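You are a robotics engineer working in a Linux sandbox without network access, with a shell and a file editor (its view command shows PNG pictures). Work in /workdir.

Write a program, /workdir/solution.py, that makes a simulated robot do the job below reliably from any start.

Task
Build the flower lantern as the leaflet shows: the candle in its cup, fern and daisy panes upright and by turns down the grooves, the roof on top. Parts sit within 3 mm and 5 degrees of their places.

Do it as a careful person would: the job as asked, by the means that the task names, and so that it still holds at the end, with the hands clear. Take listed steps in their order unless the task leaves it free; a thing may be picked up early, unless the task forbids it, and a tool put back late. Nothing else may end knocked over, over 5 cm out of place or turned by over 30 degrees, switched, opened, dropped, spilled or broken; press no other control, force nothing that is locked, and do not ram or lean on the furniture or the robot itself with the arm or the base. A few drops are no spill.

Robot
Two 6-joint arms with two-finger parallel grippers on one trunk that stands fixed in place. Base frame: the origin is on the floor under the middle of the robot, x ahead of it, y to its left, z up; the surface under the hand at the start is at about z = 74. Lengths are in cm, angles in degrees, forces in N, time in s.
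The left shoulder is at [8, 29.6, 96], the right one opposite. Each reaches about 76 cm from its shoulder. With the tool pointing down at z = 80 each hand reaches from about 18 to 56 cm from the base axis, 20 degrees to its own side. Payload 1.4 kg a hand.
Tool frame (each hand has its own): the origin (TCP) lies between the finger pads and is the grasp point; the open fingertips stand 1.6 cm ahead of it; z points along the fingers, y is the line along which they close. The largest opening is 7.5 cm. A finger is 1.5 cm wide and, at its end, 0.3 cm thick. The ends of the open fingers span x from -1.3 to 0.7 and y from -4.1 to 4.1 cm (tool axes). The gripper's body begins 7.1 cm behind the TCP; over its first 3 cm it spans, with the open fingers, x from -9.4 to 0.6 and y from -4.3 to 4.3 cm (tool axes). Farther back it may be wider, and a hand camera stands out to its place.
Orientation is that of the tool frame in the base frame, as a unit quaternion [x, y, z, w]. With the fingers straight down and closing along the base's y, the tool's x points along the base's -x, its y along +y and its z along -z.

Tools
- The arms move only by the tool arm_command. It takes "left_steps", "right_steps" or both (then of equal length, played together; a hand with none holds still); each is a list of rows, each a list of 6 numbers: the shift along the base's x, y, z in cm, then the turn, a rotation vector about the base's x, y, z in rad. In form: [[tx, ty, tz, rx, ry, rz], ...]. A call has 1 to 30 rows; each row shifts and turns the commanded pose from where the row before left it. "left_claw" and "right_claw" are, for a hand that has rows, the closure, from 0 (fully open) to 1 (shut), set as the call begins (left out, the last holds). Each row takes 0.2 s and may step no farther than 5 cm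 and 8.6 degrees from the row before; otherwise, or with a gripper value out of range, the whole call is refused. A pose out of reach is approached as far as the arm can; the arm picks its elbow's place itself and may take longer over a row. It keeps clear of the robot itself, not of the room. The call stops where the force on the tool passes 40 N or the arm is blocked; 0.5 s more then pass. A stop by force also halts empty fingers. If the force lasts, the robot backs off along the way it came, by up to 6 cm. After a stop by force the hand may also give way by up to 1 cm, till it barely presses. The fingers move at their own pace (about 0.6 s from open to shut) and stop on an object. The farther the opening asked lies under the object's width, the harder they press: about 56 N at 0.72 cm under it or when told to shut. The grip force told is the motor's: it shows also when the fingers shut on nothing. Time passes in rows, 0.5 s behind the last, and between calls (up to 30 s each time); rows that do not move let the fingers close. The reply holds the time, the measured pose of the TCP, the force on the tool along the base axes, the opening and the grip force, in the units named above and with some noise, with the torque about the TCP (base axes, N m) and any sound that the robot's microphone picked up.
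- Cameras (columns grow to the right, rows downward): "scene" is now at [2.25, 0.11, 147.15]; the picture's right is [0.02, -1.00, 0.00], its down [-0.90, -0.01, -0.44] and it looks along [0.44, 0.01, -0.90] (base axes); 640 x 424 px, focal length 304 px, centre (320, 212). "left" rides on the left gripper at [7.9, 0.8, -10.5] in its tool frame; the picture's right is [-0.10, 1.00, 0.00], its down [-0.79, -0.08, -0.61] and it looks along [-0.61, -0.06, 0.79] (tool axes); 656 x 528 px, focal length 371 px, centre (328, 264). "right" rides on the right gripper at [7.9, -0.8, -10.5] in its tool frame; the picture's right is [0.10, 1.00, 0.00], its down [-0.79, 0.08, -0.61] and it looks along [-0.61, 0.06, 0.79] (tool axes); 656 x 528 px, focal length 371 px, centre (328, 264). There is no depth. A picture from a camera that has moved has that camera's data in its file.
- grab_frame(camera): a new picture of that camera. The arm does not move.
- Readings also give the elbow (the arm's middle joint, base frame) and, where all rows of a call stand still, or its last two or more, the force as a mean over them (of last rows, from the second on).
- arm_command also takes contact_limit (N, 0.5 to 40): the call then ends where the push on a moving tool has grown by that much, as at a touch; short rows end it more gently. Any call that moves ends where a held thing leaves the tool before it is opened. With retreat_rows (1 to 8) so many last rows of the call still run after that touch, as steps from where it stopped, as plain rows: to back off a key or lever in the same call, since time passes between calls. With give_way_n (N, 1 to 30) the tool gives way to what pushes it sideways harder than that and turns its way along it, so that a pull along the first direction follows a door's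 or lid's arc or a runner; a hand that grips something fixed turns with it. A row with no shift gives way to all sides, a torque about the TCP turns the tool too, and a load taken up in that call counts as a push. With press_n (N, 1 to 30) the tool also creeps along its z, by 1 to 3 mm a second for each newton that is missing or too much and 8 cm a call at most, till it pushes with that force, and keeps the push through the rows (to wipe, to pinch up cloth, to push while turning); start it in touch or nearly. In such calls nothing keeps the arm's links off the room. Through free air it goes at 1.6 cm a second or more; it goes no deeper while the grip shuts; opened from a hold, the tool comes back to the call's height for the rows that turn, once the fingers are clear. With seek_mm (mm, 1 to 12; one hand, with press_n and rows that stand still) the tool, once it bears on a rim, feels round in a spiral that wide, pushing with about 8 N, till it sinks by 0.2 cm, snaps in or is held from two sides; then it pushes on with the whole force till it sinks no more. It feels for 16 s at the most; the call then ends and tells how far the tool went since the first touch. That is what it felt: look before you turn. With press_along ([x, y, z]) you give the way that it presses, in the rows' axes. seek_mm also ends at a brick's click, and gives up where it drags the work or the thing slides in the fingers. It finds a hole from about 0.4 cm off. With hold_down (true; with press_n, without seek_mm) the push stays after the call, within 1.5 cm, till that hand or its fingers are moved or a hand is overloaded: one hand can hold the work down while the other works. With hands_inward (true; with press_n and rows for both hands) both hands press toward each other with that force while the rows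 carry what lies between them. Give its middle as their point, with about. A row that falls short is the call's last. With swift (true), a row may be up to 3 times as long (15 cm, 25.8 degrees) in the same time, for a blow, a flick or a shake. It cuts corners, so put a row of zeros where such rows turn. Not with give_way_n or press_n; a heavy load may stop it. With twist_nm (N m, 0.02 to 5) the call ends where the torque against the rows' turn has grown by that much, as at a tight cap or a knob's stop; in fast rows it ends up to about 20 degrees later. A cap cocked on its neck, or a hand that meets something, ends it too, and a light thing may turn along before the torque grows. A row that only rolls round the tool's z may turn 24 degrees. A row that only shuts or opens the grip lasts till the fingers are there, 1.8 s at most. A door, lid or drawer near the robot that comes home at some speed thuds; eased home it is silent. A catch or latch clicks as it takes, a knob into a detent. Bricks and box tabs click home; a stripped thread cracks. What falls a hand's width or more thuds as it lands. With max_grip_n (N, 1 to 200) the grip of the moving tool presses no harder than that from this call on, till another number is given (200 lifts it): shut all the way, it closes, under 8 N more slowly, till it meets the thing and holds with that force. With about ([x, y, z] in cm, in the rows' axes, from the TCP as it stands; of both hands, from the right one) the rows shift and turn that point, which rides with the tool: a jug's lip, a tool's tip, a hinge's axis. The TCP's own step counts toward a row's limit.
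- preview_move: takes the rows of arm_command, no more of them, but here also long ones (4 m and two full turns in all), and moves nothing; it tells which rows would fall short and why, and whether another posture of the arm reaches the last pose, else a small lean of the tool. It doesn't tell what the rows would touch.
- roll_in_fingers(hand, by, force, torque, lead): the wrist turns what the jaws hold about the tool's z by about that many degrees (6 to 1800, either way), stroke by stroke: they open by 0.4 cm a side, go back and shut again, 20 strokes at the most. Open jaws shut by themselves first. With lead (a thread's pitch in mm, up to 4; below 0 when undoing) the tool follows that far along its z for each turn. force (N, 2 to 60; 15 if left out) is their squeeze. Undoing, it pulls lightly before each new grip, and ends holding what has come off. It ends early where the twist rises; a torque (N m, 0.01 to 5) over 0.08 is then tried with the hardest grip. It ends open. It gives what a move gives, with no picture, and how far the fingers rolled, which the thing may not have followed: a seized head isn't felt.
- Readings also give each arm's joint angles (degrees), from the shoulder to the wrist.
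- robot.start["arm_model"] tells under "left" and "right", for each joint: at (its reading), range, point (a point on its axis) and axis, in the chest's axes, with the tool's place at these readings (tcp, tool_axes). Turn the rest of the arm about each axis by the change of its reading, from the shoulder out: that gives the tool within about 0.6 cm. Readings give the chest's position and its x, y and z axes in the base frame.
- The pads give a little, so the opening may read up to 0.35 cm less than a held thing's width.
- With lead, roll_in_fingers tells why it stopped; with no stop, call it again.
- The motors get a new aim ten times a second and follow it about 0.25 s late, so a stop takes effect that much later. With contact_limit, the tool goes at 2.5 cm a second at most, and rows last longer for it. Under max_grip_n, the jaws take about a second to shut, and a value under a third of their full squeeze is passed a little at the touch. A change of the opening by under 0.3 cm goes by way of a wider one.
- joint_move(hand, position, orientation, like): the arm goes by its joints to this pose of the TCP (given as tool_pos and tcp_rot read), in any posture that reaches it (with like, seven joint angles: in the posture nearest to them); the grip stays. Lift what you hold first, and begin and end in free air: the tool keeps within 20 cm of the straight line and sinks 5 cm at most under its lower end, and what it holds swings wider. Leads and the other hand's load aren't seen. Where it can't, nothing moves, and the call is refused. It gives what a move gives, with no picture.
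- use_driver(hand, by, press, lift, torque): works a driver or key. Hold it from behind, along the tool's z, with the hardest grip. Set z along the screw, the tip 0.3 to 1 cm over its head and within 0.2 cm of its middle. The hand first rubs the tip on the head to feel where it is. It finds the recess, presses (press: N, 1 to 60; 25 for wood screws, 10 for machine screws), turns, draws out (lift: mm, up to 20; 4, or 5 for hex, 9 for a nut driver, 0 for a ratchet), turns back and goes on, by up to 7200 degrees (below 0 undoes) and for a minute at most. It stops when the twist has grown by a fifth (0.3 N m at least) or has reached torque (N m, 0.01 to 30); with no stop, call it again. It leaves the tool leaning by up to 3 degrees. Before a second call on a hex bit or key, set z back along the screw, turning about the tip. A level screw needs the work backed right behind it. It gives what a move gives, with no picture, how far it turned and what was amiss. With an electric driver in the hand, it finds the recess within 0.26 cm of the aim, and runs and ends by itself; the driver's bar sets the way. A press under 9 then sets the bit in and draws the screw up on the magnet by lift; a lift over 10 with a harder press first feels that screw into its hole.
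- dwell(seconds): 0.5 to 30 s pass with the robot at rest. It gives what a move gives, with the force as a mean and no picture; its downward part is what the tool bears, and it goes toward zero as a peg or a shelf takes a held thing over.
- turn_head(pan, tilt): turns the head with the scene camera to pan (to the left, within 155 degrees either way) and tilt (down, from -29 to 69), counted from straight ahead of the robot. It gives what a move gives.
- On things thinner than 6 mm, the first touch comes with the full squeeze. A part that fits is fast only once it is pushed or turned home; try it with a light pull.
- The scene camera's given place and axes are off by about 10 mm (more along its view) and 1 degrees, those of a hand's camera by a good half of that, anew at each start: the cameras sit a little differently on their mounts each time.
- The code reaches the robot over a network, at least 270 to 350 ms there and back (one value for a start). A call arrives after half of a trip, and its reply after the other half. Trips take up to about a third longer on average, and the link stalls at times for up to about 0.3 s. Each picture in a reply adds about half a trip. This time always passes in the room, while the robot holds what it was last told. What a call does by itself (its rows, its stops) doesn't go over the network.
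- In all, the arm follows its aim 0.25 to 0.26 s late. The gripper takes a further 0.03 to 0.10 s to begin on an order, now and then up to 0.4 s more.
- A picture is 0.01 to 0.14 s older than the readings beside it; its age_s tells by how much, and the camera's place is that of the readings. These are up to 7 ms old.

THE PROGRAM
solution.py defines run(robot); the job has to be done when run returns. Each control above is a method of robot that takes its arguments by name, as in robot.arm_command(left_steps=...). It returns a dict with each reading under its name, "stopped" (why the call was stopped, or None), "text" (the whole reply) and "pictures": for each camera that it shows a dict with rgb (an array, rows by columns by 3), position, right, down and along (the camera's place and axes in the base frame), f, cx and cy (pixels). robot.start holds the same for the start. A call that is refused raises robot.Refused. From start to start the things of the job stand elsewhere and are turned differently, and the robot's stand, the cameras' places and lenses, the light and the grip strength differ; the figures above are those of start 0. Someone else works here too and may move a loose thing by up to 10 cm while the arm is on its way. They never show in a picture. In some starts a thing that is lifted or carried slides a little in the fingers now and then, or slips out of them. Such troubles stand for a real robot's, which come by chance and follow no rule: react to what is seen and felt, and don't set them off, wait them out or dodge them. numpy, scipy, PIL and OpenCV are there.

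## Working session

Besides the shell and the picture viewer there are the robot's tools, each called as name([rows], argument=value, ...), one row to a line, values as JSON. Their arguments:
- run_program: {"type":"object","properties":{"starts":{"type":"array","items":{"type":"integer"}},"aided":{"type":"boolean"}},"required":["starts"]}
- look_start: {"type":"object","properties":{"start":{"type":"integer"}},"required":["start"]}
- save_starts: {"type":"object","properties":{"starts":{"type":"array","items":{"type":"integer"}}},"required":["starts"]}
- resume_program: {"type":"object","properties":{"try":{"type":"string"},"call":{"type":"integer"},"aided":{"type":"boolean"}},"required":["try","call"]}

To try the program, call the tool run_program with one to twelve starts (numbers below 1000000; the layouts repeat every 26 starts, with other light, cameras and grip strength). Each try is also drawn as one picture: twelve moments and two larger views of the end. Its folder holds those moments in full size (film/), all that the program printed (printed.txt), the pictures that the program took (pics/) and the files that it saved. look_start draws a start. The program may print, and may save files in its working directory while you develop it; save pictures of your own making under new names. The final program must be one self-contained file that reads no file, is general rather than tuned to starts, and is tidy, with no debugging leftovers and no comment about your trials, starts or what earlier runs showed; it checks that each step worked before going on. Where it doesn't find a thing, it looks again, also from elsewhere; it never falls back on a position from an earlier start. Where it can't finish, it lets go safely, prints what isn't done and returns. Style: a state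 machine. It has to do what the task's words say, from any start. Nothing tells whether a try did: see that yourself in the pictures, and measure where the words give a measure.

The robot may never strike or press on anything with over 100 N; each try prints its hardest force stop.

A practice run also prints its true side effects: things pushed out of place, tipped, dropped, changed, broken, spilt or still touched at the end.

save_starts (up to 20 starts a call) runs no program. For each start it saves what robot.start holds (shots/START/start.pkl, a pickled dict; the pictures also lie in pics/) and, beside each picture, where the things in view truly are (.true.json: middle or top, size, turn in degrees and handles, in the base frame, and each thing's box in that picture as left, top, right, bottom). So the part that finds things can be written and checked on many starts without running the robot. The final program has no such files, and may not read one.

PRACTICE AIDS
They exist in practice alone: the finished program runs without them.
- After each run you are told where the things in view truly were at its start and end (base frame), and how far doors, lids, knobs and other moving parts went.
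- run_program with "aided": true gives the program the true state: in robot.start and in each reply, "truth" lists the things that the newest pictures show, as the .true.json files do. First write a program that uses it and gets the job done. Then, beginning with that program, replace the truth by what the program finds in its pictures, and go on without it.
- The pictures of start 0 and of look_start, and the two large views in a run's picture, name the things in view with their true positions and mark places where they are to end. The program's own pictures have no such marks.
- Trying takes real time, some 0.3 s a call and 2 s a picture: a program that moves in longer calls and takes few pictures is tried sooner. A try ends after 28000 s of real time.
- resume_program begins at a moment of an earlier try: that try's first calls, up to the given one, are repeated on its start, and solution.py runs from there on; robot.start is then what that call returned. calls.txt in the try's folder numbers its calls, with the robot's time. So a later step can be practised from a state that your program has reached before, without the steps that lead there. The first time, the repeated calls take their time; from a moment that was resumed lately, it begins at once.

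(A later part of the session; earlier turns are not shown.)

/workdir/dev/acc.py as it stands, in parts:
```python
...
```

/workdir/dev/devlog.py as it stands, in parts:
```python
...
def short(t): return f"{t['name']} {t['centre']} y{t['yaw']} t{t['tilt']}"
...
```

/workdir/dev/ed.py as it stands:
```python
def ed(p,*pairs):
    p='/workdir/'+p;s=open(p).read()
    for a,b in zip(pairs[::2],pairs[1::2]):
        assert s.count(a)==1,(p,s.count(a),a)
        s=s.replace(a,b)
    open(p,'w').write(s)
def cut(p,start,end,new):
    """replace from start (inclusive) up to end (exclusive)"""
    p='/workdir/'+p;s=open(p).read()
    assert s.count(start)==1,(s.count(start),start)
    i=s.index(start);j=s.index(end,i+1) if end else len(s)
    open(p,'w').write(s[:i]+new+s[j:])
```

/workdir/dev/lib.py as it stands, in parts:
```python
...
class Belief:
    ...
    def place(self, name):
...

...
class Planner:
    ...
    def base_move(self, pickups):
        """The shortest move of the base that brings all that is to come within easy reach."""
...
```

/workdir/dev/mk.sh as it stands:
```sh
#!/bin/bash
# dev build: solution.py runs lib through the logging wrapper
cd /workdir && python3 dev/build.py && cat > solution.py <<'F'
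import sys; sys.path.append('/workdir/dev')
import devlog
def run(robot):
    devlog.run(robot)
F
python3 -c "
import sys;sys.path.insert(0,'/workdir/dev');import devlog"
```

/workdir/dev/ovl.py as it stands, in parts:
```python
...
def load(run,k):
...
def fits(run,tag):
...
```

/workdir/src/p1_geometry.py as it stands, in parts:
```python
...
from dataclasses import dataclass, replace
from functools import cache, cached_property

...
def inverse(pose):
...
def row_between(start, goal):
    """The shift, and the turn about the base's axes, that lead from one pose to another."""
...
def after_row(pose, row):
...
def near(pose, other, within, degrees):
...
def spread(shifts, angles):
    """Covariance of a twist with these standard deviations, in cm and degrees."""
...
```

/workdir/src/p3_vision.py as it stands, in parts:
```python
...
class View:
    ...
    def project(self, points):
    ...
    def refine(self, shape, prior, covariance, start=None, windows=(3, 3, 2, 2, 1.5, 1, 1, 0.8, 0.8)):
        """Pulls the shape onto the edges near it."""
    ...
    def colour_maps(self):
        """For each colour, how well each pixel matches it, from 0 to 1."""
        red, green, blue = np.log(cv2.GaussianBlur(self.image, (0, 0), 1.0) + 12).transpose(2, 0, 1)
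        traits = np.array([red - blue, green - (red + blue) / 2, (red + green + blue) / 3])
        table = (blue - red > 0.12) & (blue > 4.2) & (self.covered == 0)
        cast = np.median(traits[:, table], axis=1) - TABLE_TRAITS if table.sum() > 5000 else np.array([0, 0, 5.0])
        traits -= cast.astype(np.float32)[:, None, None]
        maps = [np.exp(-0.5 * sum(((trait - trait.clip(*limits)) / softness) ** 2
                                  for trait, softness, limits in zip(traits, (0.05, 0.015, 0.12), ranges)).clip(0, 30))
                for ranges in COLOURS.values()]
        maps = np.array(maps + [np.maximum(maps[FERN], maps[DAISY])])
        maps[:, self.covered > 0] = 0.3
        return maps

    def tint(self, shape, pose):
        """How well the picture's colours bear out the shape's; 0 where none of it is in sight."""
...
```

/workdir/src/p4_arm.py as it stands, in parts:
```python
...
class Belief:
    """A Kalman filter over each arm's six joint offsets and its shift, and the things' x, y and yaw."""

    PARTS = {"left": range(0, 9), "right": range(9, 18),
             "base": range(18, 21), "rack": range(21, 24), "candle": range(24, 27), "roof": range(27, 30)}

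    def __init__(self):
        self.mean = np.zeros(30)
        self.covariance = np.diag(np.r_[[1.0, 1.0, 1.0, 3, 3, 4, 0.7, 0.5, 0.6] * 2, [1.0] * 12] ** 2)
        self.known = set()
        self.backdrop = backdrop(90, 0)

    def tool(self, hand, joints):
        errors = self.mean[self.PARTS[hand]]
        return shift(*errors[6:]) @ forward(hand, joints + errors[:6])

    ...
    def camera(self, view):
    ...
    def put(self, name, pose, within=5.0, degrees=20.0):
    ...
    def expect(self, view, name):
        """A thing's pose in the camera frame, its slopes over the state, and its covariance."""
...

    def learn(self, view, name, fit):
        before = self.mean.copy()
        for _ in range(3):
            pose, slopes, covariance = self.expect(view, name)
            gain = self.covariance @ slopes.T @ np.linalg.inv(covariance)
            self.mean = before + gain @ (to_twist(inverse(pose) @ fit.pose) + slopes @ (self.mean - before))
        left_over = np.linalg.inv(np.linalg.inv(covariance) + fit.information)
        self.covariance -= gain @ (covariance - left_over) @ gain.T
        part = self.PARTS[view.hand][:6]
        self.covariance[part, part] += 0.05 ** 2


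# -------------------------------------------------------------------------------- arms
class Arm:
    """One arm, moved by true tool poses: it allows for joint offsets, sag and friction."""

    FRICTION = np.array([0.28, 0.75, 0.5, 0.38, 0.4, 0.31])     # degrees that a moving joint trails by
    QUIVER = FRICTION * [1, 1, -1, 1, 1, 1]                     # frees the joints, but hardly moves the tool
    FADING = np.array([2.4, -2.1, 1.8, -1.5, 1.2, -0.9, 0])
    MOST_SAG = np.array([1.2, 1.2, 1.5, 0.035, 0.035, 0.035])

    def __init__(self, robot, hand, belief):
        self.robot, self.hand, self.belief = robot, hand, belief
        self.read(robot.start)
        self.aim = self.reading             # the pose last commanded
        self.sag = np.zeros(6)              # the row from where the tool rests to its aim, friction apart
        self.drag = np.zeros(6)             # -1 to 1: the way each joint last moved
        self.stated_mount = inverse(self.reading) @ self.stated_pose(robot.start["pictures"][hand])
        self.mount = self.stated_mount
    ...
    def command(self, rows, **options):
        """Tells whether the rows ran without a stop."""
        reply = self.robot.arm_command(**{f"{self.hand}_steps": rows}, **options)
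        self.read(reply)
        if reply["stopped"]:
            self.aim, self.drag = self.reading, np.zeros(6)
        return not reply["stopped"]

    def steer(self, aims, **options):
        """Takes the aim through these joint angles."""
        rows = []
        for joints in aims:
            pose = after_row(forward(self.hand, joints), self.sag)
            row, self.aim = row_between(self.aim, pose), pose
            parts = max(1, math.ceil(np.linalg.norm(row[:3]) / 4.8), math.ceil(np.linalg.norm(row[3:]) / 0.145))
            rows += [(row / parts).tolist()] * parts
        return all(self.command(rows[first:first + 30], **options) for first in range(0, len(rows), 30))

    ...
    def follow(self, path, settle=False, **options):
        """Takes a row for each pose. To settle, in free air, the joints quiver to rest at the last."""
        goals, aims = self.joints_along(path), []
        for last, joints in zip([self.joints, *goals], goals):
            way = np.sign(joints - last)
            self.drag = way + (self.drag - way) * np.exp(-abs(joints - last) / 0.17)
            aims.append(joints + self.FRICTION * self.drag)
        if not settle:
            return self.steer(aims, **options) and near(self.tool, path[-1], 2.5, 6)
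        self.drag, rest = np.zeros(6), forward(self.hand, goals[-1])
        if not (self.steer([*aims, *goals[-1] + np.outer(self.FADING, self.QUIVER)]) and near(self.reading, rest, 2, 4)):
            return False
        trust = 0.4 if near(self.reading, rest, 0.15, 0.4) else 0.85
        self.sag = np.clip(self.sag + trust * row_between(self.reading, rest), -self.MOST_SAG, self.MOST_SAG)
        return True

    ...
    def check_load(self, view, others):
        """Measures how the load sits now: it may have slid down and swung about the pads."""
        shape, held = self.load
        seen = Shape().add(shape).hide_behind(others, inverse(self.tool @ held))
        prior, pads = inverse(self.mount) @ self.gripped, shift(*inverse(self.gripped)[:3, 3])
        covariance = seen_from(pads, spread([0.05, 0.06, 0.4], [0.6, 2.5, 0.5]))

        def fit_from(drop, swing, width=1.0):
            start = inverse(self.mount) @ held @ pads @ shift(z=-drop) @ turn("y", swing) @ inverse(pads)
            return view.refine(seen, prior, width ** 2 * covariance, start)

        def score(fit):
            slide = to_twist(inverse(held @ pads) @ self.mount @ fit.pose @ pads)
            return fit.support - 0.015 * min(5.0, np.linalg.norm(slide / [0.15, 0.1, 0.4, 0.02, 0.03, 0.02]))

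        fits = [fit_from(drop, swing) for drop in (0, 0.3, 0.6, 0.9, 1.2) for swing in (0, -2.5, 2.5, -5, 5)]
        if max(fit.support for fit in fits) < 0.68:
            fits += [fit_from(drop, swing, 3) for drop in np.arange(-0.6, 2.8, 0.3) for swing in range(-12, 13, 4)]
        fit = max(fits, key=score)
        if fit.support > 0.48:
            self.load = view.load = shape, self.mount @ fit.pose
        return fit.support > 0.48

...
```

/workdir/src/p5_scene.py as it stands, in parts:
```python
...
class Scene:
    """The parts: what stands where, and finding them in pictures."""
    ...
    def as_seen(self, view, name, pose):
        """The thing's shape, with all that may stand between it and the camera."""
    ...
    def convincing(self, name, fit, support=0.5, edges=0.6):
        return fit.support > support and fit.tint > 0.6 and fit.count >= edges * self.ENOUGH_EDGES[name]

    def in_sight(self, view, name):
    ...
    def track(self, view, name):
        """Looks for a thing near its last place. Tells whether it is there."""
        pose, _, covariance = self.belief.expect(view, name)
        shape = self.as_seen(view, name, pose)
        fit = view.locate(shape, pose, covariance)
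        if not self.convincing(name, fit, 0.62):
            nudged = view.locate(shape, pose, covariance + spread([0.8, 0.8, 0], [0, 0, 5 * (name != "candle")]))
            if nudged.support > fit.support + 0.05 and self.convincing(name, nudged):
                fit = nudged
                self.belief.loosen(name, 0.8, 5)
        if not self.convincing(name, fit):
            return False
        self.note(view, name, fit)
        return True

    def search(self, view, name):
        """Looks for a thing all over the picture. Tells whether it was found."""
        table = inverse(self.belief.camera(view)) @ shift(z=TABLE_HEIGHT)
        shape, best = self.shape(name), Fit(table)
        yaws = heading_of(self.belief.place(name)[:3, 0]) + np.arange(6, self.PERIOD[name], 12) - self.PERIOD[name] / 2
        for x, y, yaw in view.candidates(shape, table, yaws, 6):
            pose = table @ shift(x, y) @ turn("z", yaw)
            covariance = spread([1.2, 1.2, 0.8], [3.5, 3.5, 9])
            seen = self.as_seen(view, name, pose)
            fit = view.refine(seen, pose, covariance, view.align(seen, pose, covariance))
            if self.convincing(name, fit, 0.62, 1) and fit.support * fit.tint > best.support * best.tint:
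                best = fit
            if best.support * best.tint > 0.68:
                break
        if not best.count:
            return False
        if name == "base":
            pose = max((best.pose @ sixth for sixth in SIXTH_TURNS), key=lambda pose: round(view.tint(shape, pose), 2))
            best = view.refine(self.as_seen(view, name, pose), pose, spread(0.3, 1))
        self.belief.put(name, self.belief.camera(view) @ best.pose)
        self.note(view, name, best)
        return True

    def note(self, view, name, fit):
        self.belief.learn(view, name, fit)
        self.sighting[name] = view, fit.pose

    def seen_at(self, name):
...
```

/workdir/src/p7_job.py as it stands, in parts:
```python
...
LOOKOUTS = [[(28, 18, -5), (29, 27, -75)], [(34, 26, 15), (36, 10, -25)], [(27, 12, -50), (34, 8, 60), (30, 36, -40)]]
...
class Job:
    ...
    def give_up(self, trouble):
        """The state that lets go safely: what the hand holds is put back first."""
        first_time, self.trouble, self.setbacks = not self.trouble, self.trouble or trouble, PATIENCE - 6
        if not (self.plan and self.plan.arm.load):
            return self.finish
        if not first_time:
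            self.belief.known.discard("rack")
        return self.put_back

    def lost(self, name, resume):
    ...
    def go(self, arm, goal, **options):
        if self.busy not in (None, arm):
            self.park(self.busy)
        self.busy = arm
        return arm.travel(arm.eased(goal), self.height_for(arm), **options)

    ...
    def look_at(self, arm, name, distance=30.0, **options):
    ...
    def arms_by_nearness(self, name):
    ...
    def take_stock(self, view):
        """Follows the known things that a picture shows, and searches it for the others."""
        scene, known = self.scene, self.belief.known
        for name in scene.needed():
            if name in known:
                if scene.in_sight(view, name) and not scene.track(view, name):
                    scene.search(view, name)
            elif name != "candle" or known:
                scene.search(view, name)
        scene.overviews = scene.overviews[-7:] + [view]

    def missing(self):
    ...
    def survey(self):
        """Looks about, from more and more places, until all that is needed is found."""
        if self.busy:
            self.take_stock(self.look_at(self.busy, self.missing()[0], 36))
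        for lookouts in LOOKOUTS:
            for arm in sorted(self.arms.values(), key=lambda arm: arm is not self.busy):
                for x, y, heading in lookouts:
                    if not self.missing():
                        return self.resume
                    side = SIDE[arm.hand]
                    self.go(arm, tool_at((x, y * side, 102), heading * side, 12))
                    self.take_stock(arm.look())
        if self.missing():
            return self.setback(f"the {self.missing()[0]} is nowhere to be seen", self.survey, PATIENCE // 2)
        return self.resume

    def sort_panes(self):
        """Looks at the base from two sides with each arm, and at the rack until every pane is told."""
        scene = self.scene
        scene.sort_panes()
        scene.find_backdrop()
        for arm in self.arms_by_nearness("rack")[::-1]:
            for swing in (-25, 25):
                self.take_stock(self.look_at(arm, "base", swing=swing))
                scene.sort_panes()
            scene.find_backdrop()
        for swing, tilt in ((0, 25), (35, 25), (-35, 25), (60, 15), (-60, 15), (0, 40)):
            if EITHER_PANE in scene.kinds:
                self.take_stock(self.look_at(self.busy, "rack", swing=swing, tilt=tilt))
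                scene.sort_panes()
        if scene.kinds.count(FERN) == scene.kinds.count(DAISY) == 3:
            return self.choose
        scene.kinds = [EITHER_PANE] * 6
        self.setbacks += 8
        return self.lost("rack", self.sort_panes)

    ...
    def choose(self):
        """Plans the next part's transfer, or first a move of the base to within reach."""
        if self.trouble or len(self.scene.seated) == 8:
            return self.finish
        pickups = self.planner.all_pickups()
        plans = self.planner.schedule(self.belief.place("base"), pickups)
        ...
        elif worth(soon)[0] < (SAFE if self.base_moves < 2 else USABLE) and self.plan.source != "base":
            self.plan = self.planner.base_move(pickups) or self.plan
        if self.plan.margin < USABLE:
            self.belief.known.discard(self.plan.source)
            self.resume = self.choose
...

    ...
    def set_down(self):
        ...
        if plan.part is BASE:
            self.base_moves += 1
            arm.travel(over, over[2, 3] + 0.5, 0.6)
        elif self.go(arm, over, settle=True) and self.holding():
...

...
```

```bash
cd /workdir/dev && export OMP_NUM_THREADS=1 OPENBLAS_NUM_THREADS=1 && cat > /tmp/e2.py <<'E'
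import sys;sys.path.insert(0,'/workdir/dev')
from ed import *
A='src/p4_arm.py'
ed(A,'''"roof": range(27, 30)}

''','''"roof": range(27, 30)}
    ARM_SPREAD = np.array([1.0, 1.0, 1.0, 3, 3, 4, 0.7, 0.5, 0.6] * 2)

''',
'np.r_[[1.0, 1.0, 1.0, 3, 3, 4, 0.7, 0.5, 0.6] * 2, [1.0] * 12]','np.r_[self.ARM_SPREAD, [1.0] * 12]',
'''    def learn(self, view, name, fit):
''','''    def learn(self, view, name, fit):
        """Takes in a fit, unless it calls for offsets that no arm has."""
''',
'''        left_over = ''','''        if np.linalg.norm(self.mean[:18] / self.ARM_SPREAD) > 6.5:
            self.mean = before
            return False
        left_over = ''',
'''        self.covariance[part, part] += 0.05 ** 2
''','''        self.covariance[part, part] += 0.05 ** 2
        return True
''',
'''    MOST_SAG = np.array([1.2, 1.2, 1.5, 0.035, 0.035, 0.035])
''','',
'''        """Tells whether the rows ran without a stop."""
''','''        """Tells whether the rows ran without a stop and without falling short."""
''',
'''        if reply["stopped"]:
            self.aim, self.drag = self.reading, np.zeros(6)
        return not reply["stopped"]
''','''        self.aim = reduce(after_row, np.array(rows), self.aim)
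        if not reply["stopped"] and near(self.aim, self.reading, 3, 7):
            return True
        self.aim, self.drag, self.sag = self.reading, np.zeros(6), self.sag * near(self.aim, after_row(self.aim, self.sag), 1, 2)
        return False
''',
'''        rows = []
        for joints in aims:''','''        rows, last = [], self.aim
        for joints in aims:''',
'row, self.aim = row_between(self.aim, pose), pose','row, last = row_between(last, pose), pose',
'''        if not (self.steer([*aims, *goals[-1] + np.outer(self.FADING, self.QUIVER)]) and near(self.reading, rest, 2, 4)):
''','''        if not self.steer([*aims, *goals[-1] + np.outer(self.FADING, self.QUIVER)]):
''',
'''        self.sag = np.clip(self.sag + trust * row_between(self.reading, rest), -self.MOST_SAG, self.MOST_SAG)
''','''        self.sag = self.sag + trust * row_between(self.reading, rest)
''',
'''        if max(fit.support for fit in fits) < 0.68:
            fits += [fit_from(drop, swing, 3) for drop in np.arange(-0.6, 2.8, 0.3) for swing in range(-12, 13, 4)]
''','''        if max(fit.support for fit in fits) < 0.68:
            fits += [fit_from(drop, swing, 3) for drop in np.arange(0, 2.8, 0.3) for swing in range(-12, 13, 4)]
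''',
'''            return fit.support - 0.015 * min(5.0, np.linalg.norm(slide / [0.15, 0.1, 0.4, 0.02, 0.03, 0.02]))
''','''            risen = (inverse(self.gripped) @ self.mount @ fit.pose @ pads)[2, 3] > pads[2, 3] + 0.25
            return fit.support - 0.015 * min(5.0, np.linalg.norm(slide / [0.15, 0.1, 0.4, 0.02, 0.03, 0.02])) - 0.15 * risen
''')
ed(A,'''        self.aim, self.drag, self.sag = self.reading, np.zeros(6), self.sag * near(self.aim, after_row(self.aim, self.sag), 1, 2)
''','''        self.aim, self.drag = self.reading, np.zeros(6)
        if not reply["stopped"] or np.linalg.norm(self.sag[:3]) > 1.5:
            self.sag = np.zeros(6)
''')
ed('src/p1_geometry.py','import cache, cached_property','import cache, cached_property, reduce')
V='src/p3_vision.py'
ed(V,'''        table = (blue - red > 0.12) & (blue > 4.2) & (self.covered == 0)
''','''        glare = self.image > 243
        table = (blue - red > 0.12) & (blue > 4.2) & ~glare[..., 2] & (self.covered == 0)
''','''        maps[:, self.covered > 0] = 0.3
''','''        for colour, channel in ((PINE, 0), (COPPER, 0), (GOLD, 0), (WAX, 1), (TABLE, 2)):
            maps[colour][glare[..., channel] & ((blue - red > 0.1) == (colour == TABLE))] = 0.8
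        maps[:, self.covered > 0] = 0.3
''')
S='src/p5_scene.py'
ed(S,'''        return fit.support > support and fit.tint > 0.6 and fit.count >= edges * self.ENOUGH_EDGES[name]
''','''        share = fit.count / self.ENOUGH_EDGES[name]
        return fit.support > support and share >= edges and fit.tint > (0.35 if fit.support > 0.7 and share > 2 else 0.6)
''','''        if not self.convincing(name, fit):
            return False
        self.note(view, name, fit)
        return True
''','''        return self.convincing(name, fit) and self.note(view, name, fit)
''','''            if self.convincing(name, fit, 0.62, 1) and fit.support * fit.tint > best.support * best.tint:
''','''            in_frame = (abs(view.project(fit.pose[:3, 3]) - view.centre) < view.centre).all()
            if in_frame and self.convincing(name, fit, 0.62, 1) and fit.support * fit.tint > best.support * best.tint:
''','''            pose = max((best.pose @ sixth for sixth in SIXTH_TURNS), key=lambda pose: round(view.tint(shape, pose), 2))
            best = view.refine(self.as_seen(view, name, pose), pose, spread(0.3, 1))
        self.belief.put(name, self.belief.camera(view) @ best.pose)
        self.note(view, name, best)
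        return True

    def note(self, view, name, fit):
        self.belief.learn(view, name, fit)
        self.sighting[name] = view, fit.pose
''','''            best.pose = max((best.pose @ sixth for sixth in SIXTH_TURNS), key=lambda pose: round(view.tint(shape, pose), 2))
        self.belief.put(name, self.belief.camera(view) @ best.pose)
        pose, _, covariance = self.belief.expect(view, name)
        fit = view.refine(self.as_seen(view, name, best.pose), pose, covariance, best.pose)
        if not (self.convincing(name, fit, 0.62, 1) and self.note(view, name, fit)):
            self.belief.known.discard(name)
        return name in self.belief.known

    def note(self, view, name, fit):
        if not self.belief.learn(view, name, fit):
            return False
        self.sighting[name] = view, fit.pose
        return True
''')
P='src/p7_job.py'
ed(P,'''            if name in known:
                if scene.in_sight(view, name) and not scene.track(view, name):
                    scene.search(view, name)
            elif name != "candle" or known:
                scene.search(view, name)
''','''            if name in known and scene.in_sight(view, name) and not scene.track(view, name):
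                known.discard(name)
            if name not in known and (name != "candle" or known):
                scene.search(view, name)
''',
'''        """Looks at the base from two sides with each arm, and at the rack until every pane is told."""
''','''        """Looks at the things with each arm, and at the rack until every pane is told."""
''',
'''        for arm in self.arms_by_nearness("rack")[::-1]:
            for swing in (-25, 25):
                self.take_stock(self.look_at(arm, "base", swing=swing))
                scene.sort_panes()
''','''        for arm, name in zip(self.arms_by_nearness("rack")[::-1], ("roof", "rack")):
            for name, swing in ((name, 0), ("base", -25), ("base", 25)):
                self.take_stock(self.look_at(arm, name, swing=swing))
                scene.sort_panes()
''',
'''            return self.finish
        pickups =''','''            return self.finish
        if self.missing():
            return self.lost(self.missing()[0], self.choose)
        pickups =''',
'''            self.plan = self.planner.base_move(pickups) or self.plan
''','''            self.plan = self.planner.base_move(pickups) or self.plan
            self.base_moves += 1
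''','''            self.base_moves += 1
            arm.travel''','''            arm.travel''',
'''        for lookouts in LOOKOUTS:''','''        for lookouts in LOOKOUTS:''')
E
python3 /tmp/e2.py && bash mk.sh && grep -n "sort_panes" ../src/p5_scene.py ../src/p7_job.py
```

```text
../src/p5_scene.py:122:    def sort_panes(self):
../src/p7_job.py:21:        self.resume = self.sort_panes   # the state to go on with after a survey
../src/p7_job.py:149:    def sort_panes(self):
../src/p7_job.py:152:        scene.sort_panes()
../src/p7_job.py:157:                scene.sort_panes()
../src/p7_job.py:162:                scene.sort_panes()
../src/p7_job.py:167:        return self.lost("rack", self.sort_panes)
```

```bash
cd /workdir/dev && export OMP_NUM_THREADS=1 OPENBLAS_NUM_THREADS=1 && python3 - <<'E'
from ed import *
ed('src/p5_scene.py','''        self.belief.put(name, self.belief.camera(view) @ best.pose)
''','''        last = self.belief.place(name)
        self.belief.put(name, self.belief.camera(view) @ best.pose)
''','''            self.belief.known.discard(name)
''','''            self.belief.put(name, last)
            self.belief.known.discard(name)
''')
ed('src/p7_job.py','''        for arm, name in zip(self.arms_by_nearness("rack")[::-1], ("roof", "rack")):
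            for name, swing in ((name, 0), ("base", -25), ("base", 25)):
''','''        for arm, first in zip(self.arms_by_nearness("rack")[::-1], ("roof", "rack")):
            for name, swing in ((first, 0), ("base", -25), ("base", 25)):
''')
E
bash mk.sh; python3 - <<'E'
from ovl import *
for k in (99,103,106,111,116,101):
    v,d=load('021_start22',k);print(k,round(v.tint(d['shape'],d['pose']),2))
# searches on the first views of several runs
import re,glob
for run in ['021_start25','021_start22','020_start23','020_start13','021_start17']:
    v,d=load(run,1);sc=Scene();out=[]
    for n in ('base','rack','roof','candle'):
        ok=sc.search(v,n);out.append((n,ok,sc.belief.place(n)[:2,3].round(1) if ok else None))
    print(run,out,sc.belief.mean[:9].round(1))
# tint change over all tracked fits
import random
D=[]
for run in ['021_start22','020_start23','021_start18','021_start24']:
    F=fits(run,'track');random.seed(0)
    for k,t in random.sample(F,14):
        v,d=load(run,k);D.append(round(v.tint(d['shape'],d['pose'])-float(t.split()[3][1:]),2))
print(D)
E
```

```text
99 0.76
103 0.77
106 0.75
111 0.79
116 0.76
101 0.73
021_start25 [('base', True, array([41.8, -6.9])), ('rack', True, array([31. , 14.6])), ('roof', False, None), ('candle', True, array([29.2, -9.2]))] [ 0.  -0.2 -0.2 -0.9  0.2 -0.6 -0.   0.   0.1]
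021_start22 [('base', True, array([38.2, -4.2])), ('rack', True, array([34.4, 16.5])), ('roof', True, array([ 42.4, -23.6])), ('candle', False, None)] [ 0.   0.  -0.   2.   1.3 -0.7  0.  -0.   0.2]
020_start23 [('base', True, array([46.6, -4. ])), ('rack', True, array([34.6, 12.4])), ('roof', False, None), ('candle', False, None)] [ 0.1  0.  -0.   0.7  3.9 -1.9 -0.  -0.   0.1]
020_start13 [('base', True, array([48.9, -3.5])), ('rack', True, array([43.4, 18.5])), ('roof', True, array([ 46.3, -25.4])), ('candle', True, array([35.1, -0.8]))] [ 0.  -0.3 -0.3 -1.4  0.2 -0.1 -0.   0.   0.1]
021_start17 [('base', True, array([38. ,  3.5])), ('rack', True, array([40.7, 27. ])), ('roof', True, array([ 38.5, -18.4])), ('candle', False, None)] [ 0.1 -0.6 -0.5 -4.5  1.4 -0.5 -0.1  0.   0. ]
[0.0, 0.24, 0.0, 0.05, 0.29, 0.29, 0.3, 0.28, 0.25, 0.31, 0.22, -0.0, 0.32, 0.07, -0.02, -0.0, 0.0, -0.0, 0.04, -0.01, 0.03, -0.0, 0.0, 0.05, -0.0, -0.0, 0.01, -0.0, -0.0, 0.0, 0.0, 0.0, -0.01, 0.12, 0.0, -0.0, 0.03, -0.0, 0.06, -0.0, 0.01, -0.01, -0.0, -0.06, 0.0, -0.01, -0.01, -0.02, 0.22, 0.0, 0.0, -0.0, 0.0, 0.0, 0.04, -0.0]
```

run_program(starts=[22,25,31,33,34,41], aided=true)

```text
start 22: the program ran to its end; ended at 639 s after 255 calls; force stops 0; side effects: none; picture: runs/024_start22/film.png
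truly, at the start (base frame, cm): lantern base middle [40.1, -3.5, 79.6], turned -84.0 degrees; battery candle middle [33.7, -23.6, 77.2], turned -4.0 degrees; fern pane middle [28.6, 20.3, 79.6], turned -84.0 degrees; daisy pane middle [29.7, 12.4, 79.6], turned -84.0 degrees; fern pane middle [35.9, 13.0, 79.6], turned -84.0 degrees; daisy pane middle [35.1, 20.9, 79.6], turned -84.0 degrees; fern pane middle [41.0, 21.5, 79.6], turned -84.0 degrees; daisy pane middle [41.8, 13.5, 79.6], turned -84.0 degrees; lantern roof middle [45.5, -22.5, 76.7], turned -90.0 degrees; pane stand middle [35.3, 16.9, 75.2], turned -84.0 degrees; letter k block middle [36.0, 41.0, 75.2], turned -85.0 degrees; letter a block middle [43.0, 41.0, 75.2], turned -87.0 degrees; locking wedge middle [36.0, 47.5, 75.0], turned -90.0 degrees; letter s block middle [43.5, 47.5, 75.2], turned -95.0 degrees; leaflet middle [64.7, -2.0, 87.3], turned -90.0 degrees; daisy block middle [50.6, 45.5, 75.2], turned -88.0 degrees
truly, at the end (base frame, cm): lantern base middle [40.1, -3.5, 79.6], turned -84.0 degrees; battery candle middle [40.1, -3.4, 78.6], turned 33.0 degrees; fern pane middle [36.8, 1.1, 80.4], turned 36.0 degrees; fern pane middle [45.8, -2.9, 80.4], turned -84.0 degrees; daisy pane middle [34.4, -4.2, 80.4], turned -84.0 degrees; fern pane middle [37.8, -8.8, 80.4], turned -24.0 degrees; daisy pane middle [42.5, 1.7, 80.4], turned -23.0 degrees; lantern roof middle [40.0, -3.5, 87.3], turned -84.0 degrees; locking wedge middle [36.0, 47.5, 75.0], turned -90.0 degrees; letter k block middle [36.0, 41.0, 75.2], turned -85.0 degrees; letter a block middle [43.0, 41.0, 75.2], turned -87.0 degrees; letter s block middle [43.5, 47.5, 75.2], turned -95.0 degrees; type chase middle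 [45.0, 62.0, 74.7], turned -90.0 degrees; daisy block middle [50.6, 45.5, 75.2], turned -88.0 degrees; pane stand middle [35.2, 16.9, 75.2], turned -85.0 degrees; corrugated card middle [24.4, -77.5, 75.4], turned -90.0 degrees
The lantern is built.

start 25: the program ran to its end; ended at 611 s after 266 calls; force stops 0; side effects: none; picture: runs/024_start25/film.png
truly, at the start (base frame, cm): lantern base middle [40.6, -7.1, 79.6], turned -89.0 degrees; battery candle middle [28.2, -9.3, 77.2], turned -93.0 degrees; fern pane middle [24.0, 18.2, 79.6], turned -87.0 degrees; daisy pane middle [24.7, 10.2, 79.6], turned -87.0 degrees; fern pane middle [30.9, 10.5, 79.6], turned -87.0 degrees; daisy pane middle [30.5, 18.5, 79.6], turned -87.0 degrees; fern pane middle [36.4, 18.7, 79.6], turned -87.0 degrees; daisy pane middle [36.8, 10.8, 79.6], turned -87.0 degrees; lantern roof middle [38.1, -28.2, 76.7], turned -28.0 degrees; pane stand middle [30.6, 14.5, 75.2], turned -87.0 degrees; leaflet middle [59.7, -7.0, 87.3], turned -90.0 degrees; letter k block middle [31.0, 36.0, 75.2], turned -85.0 degrees; letter a block middle [38.0, 36.0, 75.2], turned -87.0 degrees; locking wedge middle [31.0, 42.5, 75.0], turned -90.0 degrees; letter s block middle [38.5, 42.5, 75.2], turned -95.0 degrees; daisy block middle [45.6, 40.5, 75.2], turned -88.0 degrees
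truly, at the end (base frame, cm): lantern base middle [40.6, -7.1, 79.6], turned -89.0 degrees; battery candle middle [40.7, -7.2, 78.6], turned -46.0 degrees; fern pane middle [43.4, -2.0, 80.4], turned 151.0 degrees; daisy pane middle [37.9, -12.1, 80.4], turned 151.0 degrees; fern pane middle [43.6, -12.0, 80.4], turned -149.0 degrees; fern pane middle [34.9, -7.2, 80.4], turned -89.0 degrees; lantern roof middle [40.6, -7.2, 87.3], turned -29.0 degrees; locking wedge middle [31.0, 42.5, 75.0], turned -90.0 degrees; letter k block middle [31.0, 36.0, 75.2], turned -85.0 degrees; letter s block middle [38.5, 42.5, 75.2], turned -95.0 degrees; letter a block middle [38.0, 36.0, 75.2], turned -87.0 degrees; type chase middle [40.0, 57.0, 74.7], turned -90.0 degrees; daisy block middle [45.6, 40.5, 75.2], turned -88.0 degrees; pane stand middle [30.7, 14.5, 75.2], turned -87.0 degrees
The lantern is built.

start 31: the program ran to its end; ended at 609 s after 246 calls; force stops 0; side effects: none; picture: runs/024_start31/film.png
truly, at the start (base frame, cm): lantern base middle [35.3, -10.6, 79.6], turned -174.0 degrees; battery candle middle [32.8, -25.7, 77.2], turned -21.0 degrees; fern pane middle [31.6, 15.0, 79.6], turned -92.0 degrees; daisy pane middle [31.6, 7.0, 79.6], turned -92.0 degrees; fern pane middle [37.8, 6.8, 79.6], turned -92.0 degrees; daisy pane middle [38.1, 14.8, 79.6], turned -92.0 degrees; fern pane middle [44.0, 14.6, 79.6], turned -92.0 degrees; daisy pane middle [43.7, 6.6, 79.6], turned -92.0 degrees; lantern roof middle [33.9, -37.4, 76.7], turned 0.0 degrees; locking wedge middle [31.0, 37.5, 75.0], turned -90.0 degrees; letter s block middle [38.5, 37.5, 75.2], turned -95.0 degrees; letter k block middle [31.0, 31.0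, 75.2], turned -85.0 degrees; type chase middle [40.0, 52.0, 74.7], turned -90.0 degrees; letter a block middle [38.0, 31.0, 75.2], turned -87.0 degrees; daisy block middle [45.6, 35.5, 75.2], turned -88.0 degrees; leaflet middle [59.7, -12.0, 87.3], turned -90.0 degrees
truly, at the end (base frame, cm): lantern base middle [35.3, -10.6, 79.6], turned -174.0 degrees; battery candle middle [35.2, -10.6, 78.6], turned -19.0 degrees; fern pane middle [30.0, -8.2, 80.4], turned -114.0 degrees; fern pane middle [35.8, -16.3, 80.4], turned -175.0 degrees; daisy pane middle [34.7, -4.8, 80.4], turned 6.0 degrees; fern pane middle [39.9, -7.2, 80.4], turned -54.0 degrees; daisy pane middle [30.7, -13.9, 80.4], turned -54.0 degrees; lantern roof middle [35.3, -10.5, 87.3], turned 6.0 degrees; locking wedge middle [31.0, 37.5, 75.0], turned -90.0 degrees; letter k block middle [31.0, 31.0, 75.2], turned -85.0 degrees; letter s block middle [38.5, 37.5, 75.2], turned -95.0 degrees; type chase middle [40.0, 52.0, 74.7], turned -90.0 degrees; letter a block middle [38.0, 31.0, 75.2], turned -87.0 degrees; daisy block middle [45.6, 35.5, 75.2], turned -88.0 degrees; leaflet middle [59.7, 52.0, 87.3], turned -90.0 degrees
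The lantern is built.

start 33: the program ran to its end; ended at 626 s after 260 calls; force stops 0; side effects: none; picture: runs/024_start33/film.png
truly, at the start (base frame, cm): lantern base middle [44.1, -3.5, 79.6], turned -84.0 degrees; battery candle middle [31.8, -17.5, 77.2], turned -7.0 degrees; fern pane middle [33.0, 22.1, 79.6], turned -61.0 degrees; daisy pane middle [37.1, 15.2, 79.6], turned -61.0 degrees; fern pane middle [42.5, 18.2, 79.6], turned -61.0 degrees; daisy pane middle [38.6, 25.2, 79.6], turned -61.0 degrees; fern pane middle [43.8, 28.0, 79.6], turned -61.0 degrees; daisy pane middle [47.7, 21.0, 79.6], turned -61.0 degrees; lantern roof middle [43.8, -24.8, 76.7], turned -92.0 degrees; locking wedge middle [36.0, 47.5, 75.0], turned -90.0 degrees; letter k block middle [36.0, 41.0, 75.2], turned -85.0 degrees; letter s block middle [43.5, 47.5, 75.2], turned -95.0 degrees; letter a block middle [43.0, 41.0, 75.2], turned -87.0 degrees; type chase middle [45.0, 62.0, 74.7], turned -90.0 degrees; daisy block middle [50.6, 45.5, 75.2], turned -88.0 degrees; pane stand middle [40.4, 21.6, 75.2], turned -61.0 degrees
truly, at the end (base frame, cm): lantern base middle [36.1, 2.9, 79.6], turned -93.0 degrees; battery candle middle [36.1, 2.8, 78.6], turned -8.0 degrees; fern pane middle [33.5, 8.0, 80.4], turned 27.0 degrees; daisy pane middle [38.6, -2.3, 80.4], turned 27.0 degrees; fern pane middle [41.8, 2.6, 80.4], turned -92.0 degrees; daisy pane middle [30.3, 3.2, 80.4], turned -93.0 degrees; fern pane middle [33.0, -2.0, 80.4], turned -33.0 degrees; daisy pane middle [39.3, 7.6, 80.4], turned -33.0 degrees; lantern roof middle [36.0, 2.9, 87.3], turned -93.0 degrees; locking wedge middle [36.0, 47.5, 75.0], turned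 -90.0 degrees; letter k block middle [36.0, 41.0, 75.2], turned -85.0 degrees; letter a block middle [43.0, 41.0, 75.2], turned -87.0 degrees; letter s block middle [43.5, 47.5, 75.2], turned -95.0 degrees; type chase middle [45.0, 62.0, 74.7], turned -90.0 degrees; daisy block middle [50.6, 45.5, 75.2], turned -88.0 degrees; pane stand middle [40.3, 21.6, 75.2], turned -61.0 degrees
The lantern is built.

start 34: the program ran to its end; ended at 635 s after 266 calls; force stops 0; side effects: none; picture: runs/024_start34/film.png
truly, at the start (base frame, cm): lantern base middle [44.0, 3.2, 79.6], turned -94.0 degrees; battery candle middle [30.5, -1.4, 77.2], turned 12.0 degrees; fern pane middle [36.4, 26.1, 79.6], turned -93.0 degrees; daisy pane middle [36.2, 18.1, 79.6], turned -93.0 degrees; fern pane middle [42.4, 17.8, 79.6], turned -93.0 degrees; daisy pane middle [42.9, 25.7, 79.6], turned -93.0 degrees; fern pane middle [48.8, 25.4, 79.6], turned -93.0 degrees; daisy pane middle [48.3, 17.4, 79.6], turned -93.0 degrees; lantern roof middle [45.8, -17.5, 76.7], turned -92.0 degrees; pane stand middle [42.5, 21.8, 75.2], turned -93.0 degrees; letter k block middle [36.0, 46.0, 75.2], turned -85.0 degrees; letter a block middle [43.0, 46.0, 75.2], turned -87.0 degrees; locking wedge middle [36.0, 52.5, 75.0], turned -90.0 degrees; leaflet middle [65.0, -4.3, 87.3], turned -91.0 degrees; letter s block middle [43.5, 52.5, 75.2], turned -95.0 degrees; daisy block middle [50.6, 50.5, 75.2], turned -88.0 degrees
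truly, at the end (base frame, cm): lantern base middle [40.3, 5.1, 79.6], turned -93.0 degrees; battery candle middle [40.4, 5.1, 78.6], turned 24.0 degrees; fern pane middle [37.2, 0.3, 80.4], turned -33.0 degrees; daisy pane middle [34.6, 5.5, 80.4], turned -93.0 degrees; fern pane middle [46.1, 4.8, 80.4], turned -93.0 degrees; daisy pane middle [43.6, 9.9, 80.4], turned -33.0 degrees; fern pane middle [37.8, 10.2, 80.4], turned 27.0 degrees; daisy pane middle [43.0, 0.0, 80.4], turned 27.0 degrees; lantern roof middle [40.4, 5.1, 87.3], turned -93.0 degrees; letter k block middle [36.0, 46.0, 75.2], turned -85.0 degrees; locking wedge middle [36.0, 52.5, 75.0], turned -90.0 degrees; letter a block middle [43.0, 46.0, 75.2], turned -87.0 degrees; letter s block middle [43.5, 52.5, 75.2], turned -95.0 degrees; corrugated card middle [24.4, -72.5, 75.4], turned -90.0 degrees; white blotter middle [32.6, -72.5, 75.3], turned -90.0 degrees; daisy block middle [50.6, 50.5, 75.2], turned -88.0 degrees
The lantern is built.

start 41: the program ran to its end; ended at 720 s after 302 calls; force stops 0; side effects: none; picture: runs/024_start41/film.png
truly, at the start (base frame, cm): lantern base middle [35.3, -7.2, 79.6], turned -83.0 degrees; battery candle middle [20.5, -28.4, 77.2], turned 144.0 degrees; fern pane middle [21.6, 17.8, 79.6], turned -74.0 degrees; daisy pane middle [24.0, 10.1, 79.6], turned -74.0 degrees; fern pane middle [30.0, 11.8, 79.6], turned -74.0 degrees; daisy pane middle [27.9, 19.5, 79.6], turned -74.0 degrees; fern pane middle [33.6, 21.1, 79.6], turned -74.0 degrees; daisy pane middle [35.7, 13.4, 79.6], turned -74.0 degrees; lantern roof middle [34.9, -34.3, 76.7], turned 179.0 degrees; pane stand middle [28.8, 15.6, 75.2],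 turned -74.0 degrees; leaflet middle [54.7, -7.0, 87.3], turned -90.0 degrees; letter a block middle [33.0, 36.0, 75.2], turned -87.0 degrees; letter k block middle [26.0, 36.0, 75.2], turned -85.0 degrees; daisy block middle [40.6, 40.5, 75.2], turned -88.0 degrees; letter s block middle [33.5, 42.5, 75.2], turned -95.0 degrees
truly, at the end (base frame, cm): lantern base middle [35.3, -7.2, 79.6], turned -83.0 degrees; battery candle middle [35.3, -7.3, 78.6], turned -178.0 degrees; fern pane middle [41.0, -6.5, 80.4], turned -83.0 degrees; daisy pane middle [38.6, -11.8, 80.4], turned -144.0 degrees; fern pane middle [32.9, -12.4, 80.4], turned 156.0 degrees; daisy pane middle [37.6, -1.9, 80.4], turned -23.0 degrees; fern pane middle [31.8, -2.6, 80.4], turned 37.0 degrees; daisy pane middle [29.6, -7.9, 80.4], turned -83.0 degrees; lantern roof middle [35.3, -7.3, 87.3], turned -143.0 degrees; pane stand middle [28.6, 15.6, 75.2], turned -74.0 degrees
The candle or its seat is out of reach.
The lantern is built.
```

```bash
cd /workdir/dev && python3 sumry.py 024_ | cut -c1-200; python3 acc.py 024_; sed -n '/^CHOOSE/,/^VERIFY/p' ../runs/024_start41/log.txt | head -70 | cut -c1-120
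```

```text
024_start22 t632 real821 S cr23:...L rl20:...L rr20:...L rl5:...L rl10:...L rl5:...w...L rr10:...L rr10:...L
      244:slide pane s0.63 x1.2 z0.7 r-0.8
024_start25 t606 real776 S cl23:...L rr15:...L rr10:...L rl15:...L rr5:...L rr25:...L rr15:...L rr10:...L
      174:slide pane s0.80 x-2.1 z-2.7 r0.8
024_start31 t603 real760 S cr23:...L rl20:...L rr10:...L rl10:...L rl20:...L rl10:...L rr5:...L rr10:...L
      2:SURVEY pane stand [37.8, 10.8, 75.2] y-92.0 t0
024_start33 t620 real806 S cl23:...L bl15:T rl5:...L rl15:...L rl5:...L rl25:...L rl5:...L rl10:...L rr10:...L
024_start34 t628 real809 S cr23:...L bl15:T rl5:...L rl15:...L rl5:...L rl20:...L rl5:...L rl5:...L rr15:...L
      340:slide roof s0.63 x-0.1 z0.3 r-0.1
024_start41 t714 real882 SS cr15:PT cl23:...L rr15:...L rr10:...L rl5:...L rr10:...L rl10:...L rl10:...L rr10:...L
      40:The candle or its seat is out of reach.
024_start22 l20:0.1,0.2,-0.7  r20:0.7,-1.3,-0.5  l5:-0.3,-0.1,0.8  l10:0.0,0.1,-0.2  l5:-0.3,-0.3,1.7w  r10:-0.1,-0.4,-0.2
024_start25 r15:-0.2,-0.2,-0.4  r10:-0.4,0.3,-0.2  l15:0.4,0.1,-0.4  r5:-0.2,-0.2,0.8  r25:-1.0,0.4,5.2  r15:-0.9,1.4,3.5
024_start31 l20:0.0,-0.3,0.1  r10:-0.4,0.4,0.1  l10:0.5,0.3,0.0  l20:-0.5,0.2,0.4  l10:-0.2,-0.4,-0.4  r5:-0.7,0.6,-0.1
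024_start33 l5:-0.2,0.5,0.0  l15:0.4,-0.0,0.4  l5:1.0,-0.1,0.8  l25:-1.2,-0.4,0.1  l5:0.5,-0.6,0.5  l10:0.4,0.1,-0.1
024_start34 l5:0.0,-0.5,0.6  l15:-0.0,-0.3,0.1  l5:-0.0,-0.5,0.7  l20:-0.7,-0.3,1.4  l5:-0.1,-0.5,0.4  l5:0.1,-0.6,0.1
024_start41 r15:0.8,-1.4,0.6  r10:-1.5,-0.3,1.5  l5:-0.6,-0.3,-0.1  r10:-0.6,0.1,1.4  l10:0.0,0.1,0.2  l10:0.7,0.2,0.5
[-0.13 -0.11  0.52] [0.55 0.49 1.12] 36
CHOOSE call 32 t96 real134
The candle or its seat is out of reach.
SURVEY call 32 t96 real136
  search l candle none
  [33] track l base s0.88 t0.98 n610 -1.3 0.9 -2.0 0.2 0.2 -0.1
  [34] track l rack s0.93 t0.80 n154 -0.8 1.0 -0.4 0.3 0.1 -0.1
  search l candle none
  [35] track l base s0.89 t0.85 n542 0.1 1.4 -1.2 0.1 0.1 0.2
  [36] track l rack s0.87 t0.82 n287 -1.1 1.8 0.4 0.0 0.1 0.2
  [37] track l roof s0.93 t0.96 n161 0.7 0.6 -0.4 -0.0 0.0 0.1
  search l candle none
  [38] track r base s0.89 t0.95 n593 -0.9 0.6 -1.2 -0.0 0.2 0.3
  [39] track r rack s0.83 t0.96 n125 -0.0 -0.1 0.0 0.1 0.1 -0.0
  [40] track r roof s0.86 t0.97 n136 0.8 0.2 -0.4 0.1 -0.1 0.1
  search r candle none
  [41] track r base s0.89 t0.92 n624 -3.2 -2.5 -2.6 -0.5 0.4 0.1
  [42] track r rack s0.87 t0.78 n207 1.0 -1.9 -1.6 -0.2 -0.1 0.0
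  search r candle none
  [43] track r base s0.89 t0.97 n260 1.8 -1.9 -0.3 -0.3 -0.2 -0.2
  [44] track r roof s0.85 t0.95 n119 0.5 -1.7 0.9 -0.2 -0.2 -0.1
  search r candle none
  [45] track r base s0.89 t0.96 n353 -1.8 2.5 1.1 0.3 0.3 0.4
  [46] track r rack s0.88 t0.75 n176 -1.4 -0.1 2.8 0.2 0.3 0.2
  search r candle none
  search l candle none
  [47] track l base s0.89 t0.95 n602 -0.9 -1.7 -0.1 -0.2 -0.0 -0.3
  [48] track l roof s0.90 t0.98 n131 -1.4 -0.6 1.4 -0.1 -0.0 -0.2
  search l candle none
  [49] track l base s0.88 t0.94 n572 0.3 -1.8 0.3 -0.2 -0.0 -0.2
  [50] search l candle s0.86 t0.94 n58 0.0 0.0 0.0 0.0 0.0 0.0
CHOOSE call 54 t148 real196
PLAN candle right key candle groove None tilt 15 margin 6.0
APPROACH call 54 t148 real202
  [51] track r candle s0.82 t0.91 n54 -3.2 2.1 -0.5 0.0 -0.2 0.1
  [52] track r candle s0.83 t0.94 n55 -0.4 0.2 0.2 -0.0 0.4 -0.0
GRASP call 60 t166 real216
  [53] track r candle s0.88 t0.96 n55 -0.3 -0.1 0.4 -0.0 0.5 -0.0
  [54] take r  s0.85 t0.97 n31 -1.1 -0.2 0.0 -0.3 0.2 0.0
LIFT call 65 t175 real226
    TRUE battery candle [20.9, -28.4, 79.7] y144.0 t1
PUT_BACK call 66 t177 real228
SET_DOWN call 66 t177 real228
    TRUE battery candle [26.2, -18.0, 80.0] y160.0 t1
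  [55] check_load r  s0.91 t0.94 n33 -0.2 -0.0 0.4 0.0 0.1 -0.0
    TRUE battery candle [26.0, -17.9, 77.2] y160.0 t0
  [56] track r candle s0.83 t0.94 n57 2.4 2.7 1.1 0.1 0.1 0.1
CHOOSE call 73 t195 real249
PLAN candle left key candle groove None tilt 23 margin 6.0
APPROACH call 73 t195 real251
  [57] track l candle s0.92 t0.95 n57 1.4 -3.7 5.5 -0.4 -0.2 -0.0
  [58] track l candle s0.89 t0.97 n57 0.0 -0.8 3.0 -0.3 -0.1 -0.0
GRASP call 80 t216 real268
  [59] track l candle s0.83 t0.95 n57 -0.8 -0.6 1.4 -0.1 0.0 -0.1
  [60] take l  s0.78 t0.93 n38 0.8 -0.2 0.5 -0.1 -0.2 -0.0
LIFT call 85 t224 real278
    TRUE battery candle [26.0, -17.7, 79.4] y160.0 t1
CARRY call 86 t226 real280
    TRUE battery candle [35.2, -7.3, 90.6] y-178.0 t0
  [61] check_load l  s0.86 t0.87 n39 -0.1 0.0 0.4 0.1 -0.6 0.0
  [62] track l base s0.87 t0.95 n416 -0.2 1.7 -1.6 -0.0 0.1 0.2
LINE_UP call 88 t231 real287
   off line_up -0.8 -1.5 121.5 0.0 -0.0 -0.2 F [ 0. -1. -1.] w 3.63
    TRUE battery candle [35.3, -7.2, 85.1] y-178.0 t0
  [63] track l base s0.85 t0.96 n359 -0.2 0.4 -0.9 0.0 0.1 0.1
    TRUE battery candle [35.4, -7.2, 80.1] y-178.0 t1
  [64] track l base s0.79 t0.92 n314 -1.1 -0.9 -0.4 -0.0 -0.0 -0.0
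ENTER call 92 t241 real300
    TRUE battery candle [35.3, -7.3, 79.8] y-178.0 t0
   off enter 0.9 0.6 12.8 -0.2 -0.5 0.2 F [ 1. -0.  0.] w 3.63
    TRUE battery candle [35.2, -7.1, 79.0] y-178.0 t1
```

```bash
cd /workdir/dev && sed -n 1,40p ../runs/024_start41/log.txt | cut -c1-100; python3 - <<'E'
import cv2,numpy as np
ims=[cv2.resize(cv2.imread(f'/workdir/runs/024_start41/ov/{k:03d}.jpg'),None,fx=.33,fy=.33,interpolation=cv2.INTER_AREA) for k in (33,35,38,41,43,45,47,50,51)]
cv2.imwrite('/tmp/a.png',np.vstack([np.hstack(ims[i:i+3]) for i in (0,3,6)]))
E
```

```text
WAKE call 0 t0 real0
SURVEY call 2 t8 real8
  [1] search l base s0.88 t0.97 n613 0.0 0.0 0.0 0.0 0.0 0.0
  [2] search l rack s0.93 t0.85 n183 0.0 0.0 0.0 0.0 0.0 0.0
  search l roof none
  search l candle none
  [3] track l base s0.89 t0.85 n541 -1.0 1.3 -1.2 -0.0 0.4 0.1
  [4] track l rack s0.87 t0.86 n294 -0.7 1.6 0.9 0.0 0.0 0.2
  [5] search l roof s0.91 t0.95 n163 0.0 0.0 0.0 0.0 0.0 0.0
  search l candle none
  [6] track r base s0.90 t0.96 n593 -2.8 7.6 -0.1 0.8 1.2 0.1
  [7] track r rack s0.85 t0.94 n108 0.6 1.2 0.2 0.2 0.0 -0.2
  [8] track r roof s0.86 t0.96 n141 -0.0 -1.6 0.5 0.0 -0.2 -0.1
  search r candle none
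  [9] track r base s0.89 t0.93 n619 -3.0 -3.6 -2.1 -0.6 0.4 -0.1
  [10] track r rack s0.87 t0.79 n214 1.4 -1.4 -0.5 -0.0 -0.0 -0.0
  [11] search r candle s0.66 t0.87 n28 0.0 0.0 0.0 0.0 0.0 0.0
SORT_PANES call 11 t39 real61
  [12] track r base s0.87 t0.99 n218 -0.6 -3.3 -1.8 -0.4 0.1 -0.2
  [13] track r roof s0.86 t0.97 n183 -1.0 -2.3 0.6 -0.2 0.2 -0.1
  [14] track r base s0.85 t0.96 n623 0.4 3.8 1.8 0.5 0.3 0.3
  [15] track r rack s0.84 t0.86 n176 -1.9 1.6 2.6 0.4 0.3 0.1
  [16] track r base s0.85 t0.92 n640 -1.4 -0.7 0.1 -0.0 0.4 -0.1
  [17] track r rack s0.81 t0.88 n212 0.3 0.0 1.8 -0.0 0.2 -0.0
  [18] track l base s0.88 t0.87 n298 -0.6 -2.4 0.2 -0.2 -0.0 -0.2
  [19] track l rack s0.87 t0.83 n264 0.6 0.1 0.6 0.1 -0.0 -0.1
  [20] track l roof s0.89 t0.93 n132 -1.7 0.1 1.0 -0.2 0.1 -0.1
  [21] track l base s0.84 t0.95 n568 -0.2 -2.8 3.1 -0.5 -0.1 -0.2
  [22] track l roof s0.92 t0.93 n166 -0.4 -1.3 3.6 -0.4 0.1 -0.0
  [23] track l base s0.86 t0.93 n569 0.4 -0.3 0.8 -0.2 -0.0 -0.0
  [24] track l roof s0.91 t0.94 n185 0.1 0.2 1.7 0.0 0.1 -0.0
  [25] track l base s0.86 t0.79 n537 -0.5 1.5 -1.8 0.1 0.3 0.2
  [26] track l rack s0.89 t0.79 n226 -1.4 0.6 0.2 0.0 0.1 0.3
  [27] track l base s0.88 t0.88 n539 -1.0 -1.4 -1.2 0.0 0.3 -0.0
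  [28] track l base s0.88 t0.78 n543 -0.1 1.0 -1.6 0.1 0.2 0.1
  [29] track l rack s0.89 t0.78 n239 -0.9 0.9 0.0 0.0 0.1 0.2
  [30] track l roof s0.90 t0.90 n100 0.7 0.5 -0.9 0.0 0.1 0.1
  [31] track l base s0.86 t0.98 n231 -1.9 -1.9 -1.3 -0.1 0.4 -0.2
  [32] track l rack s0.84 t0.88 n180 0.7 -0.4 -0.1 0.0 -0.0 -0.2
CHOOSE call 32 t96 real134
```

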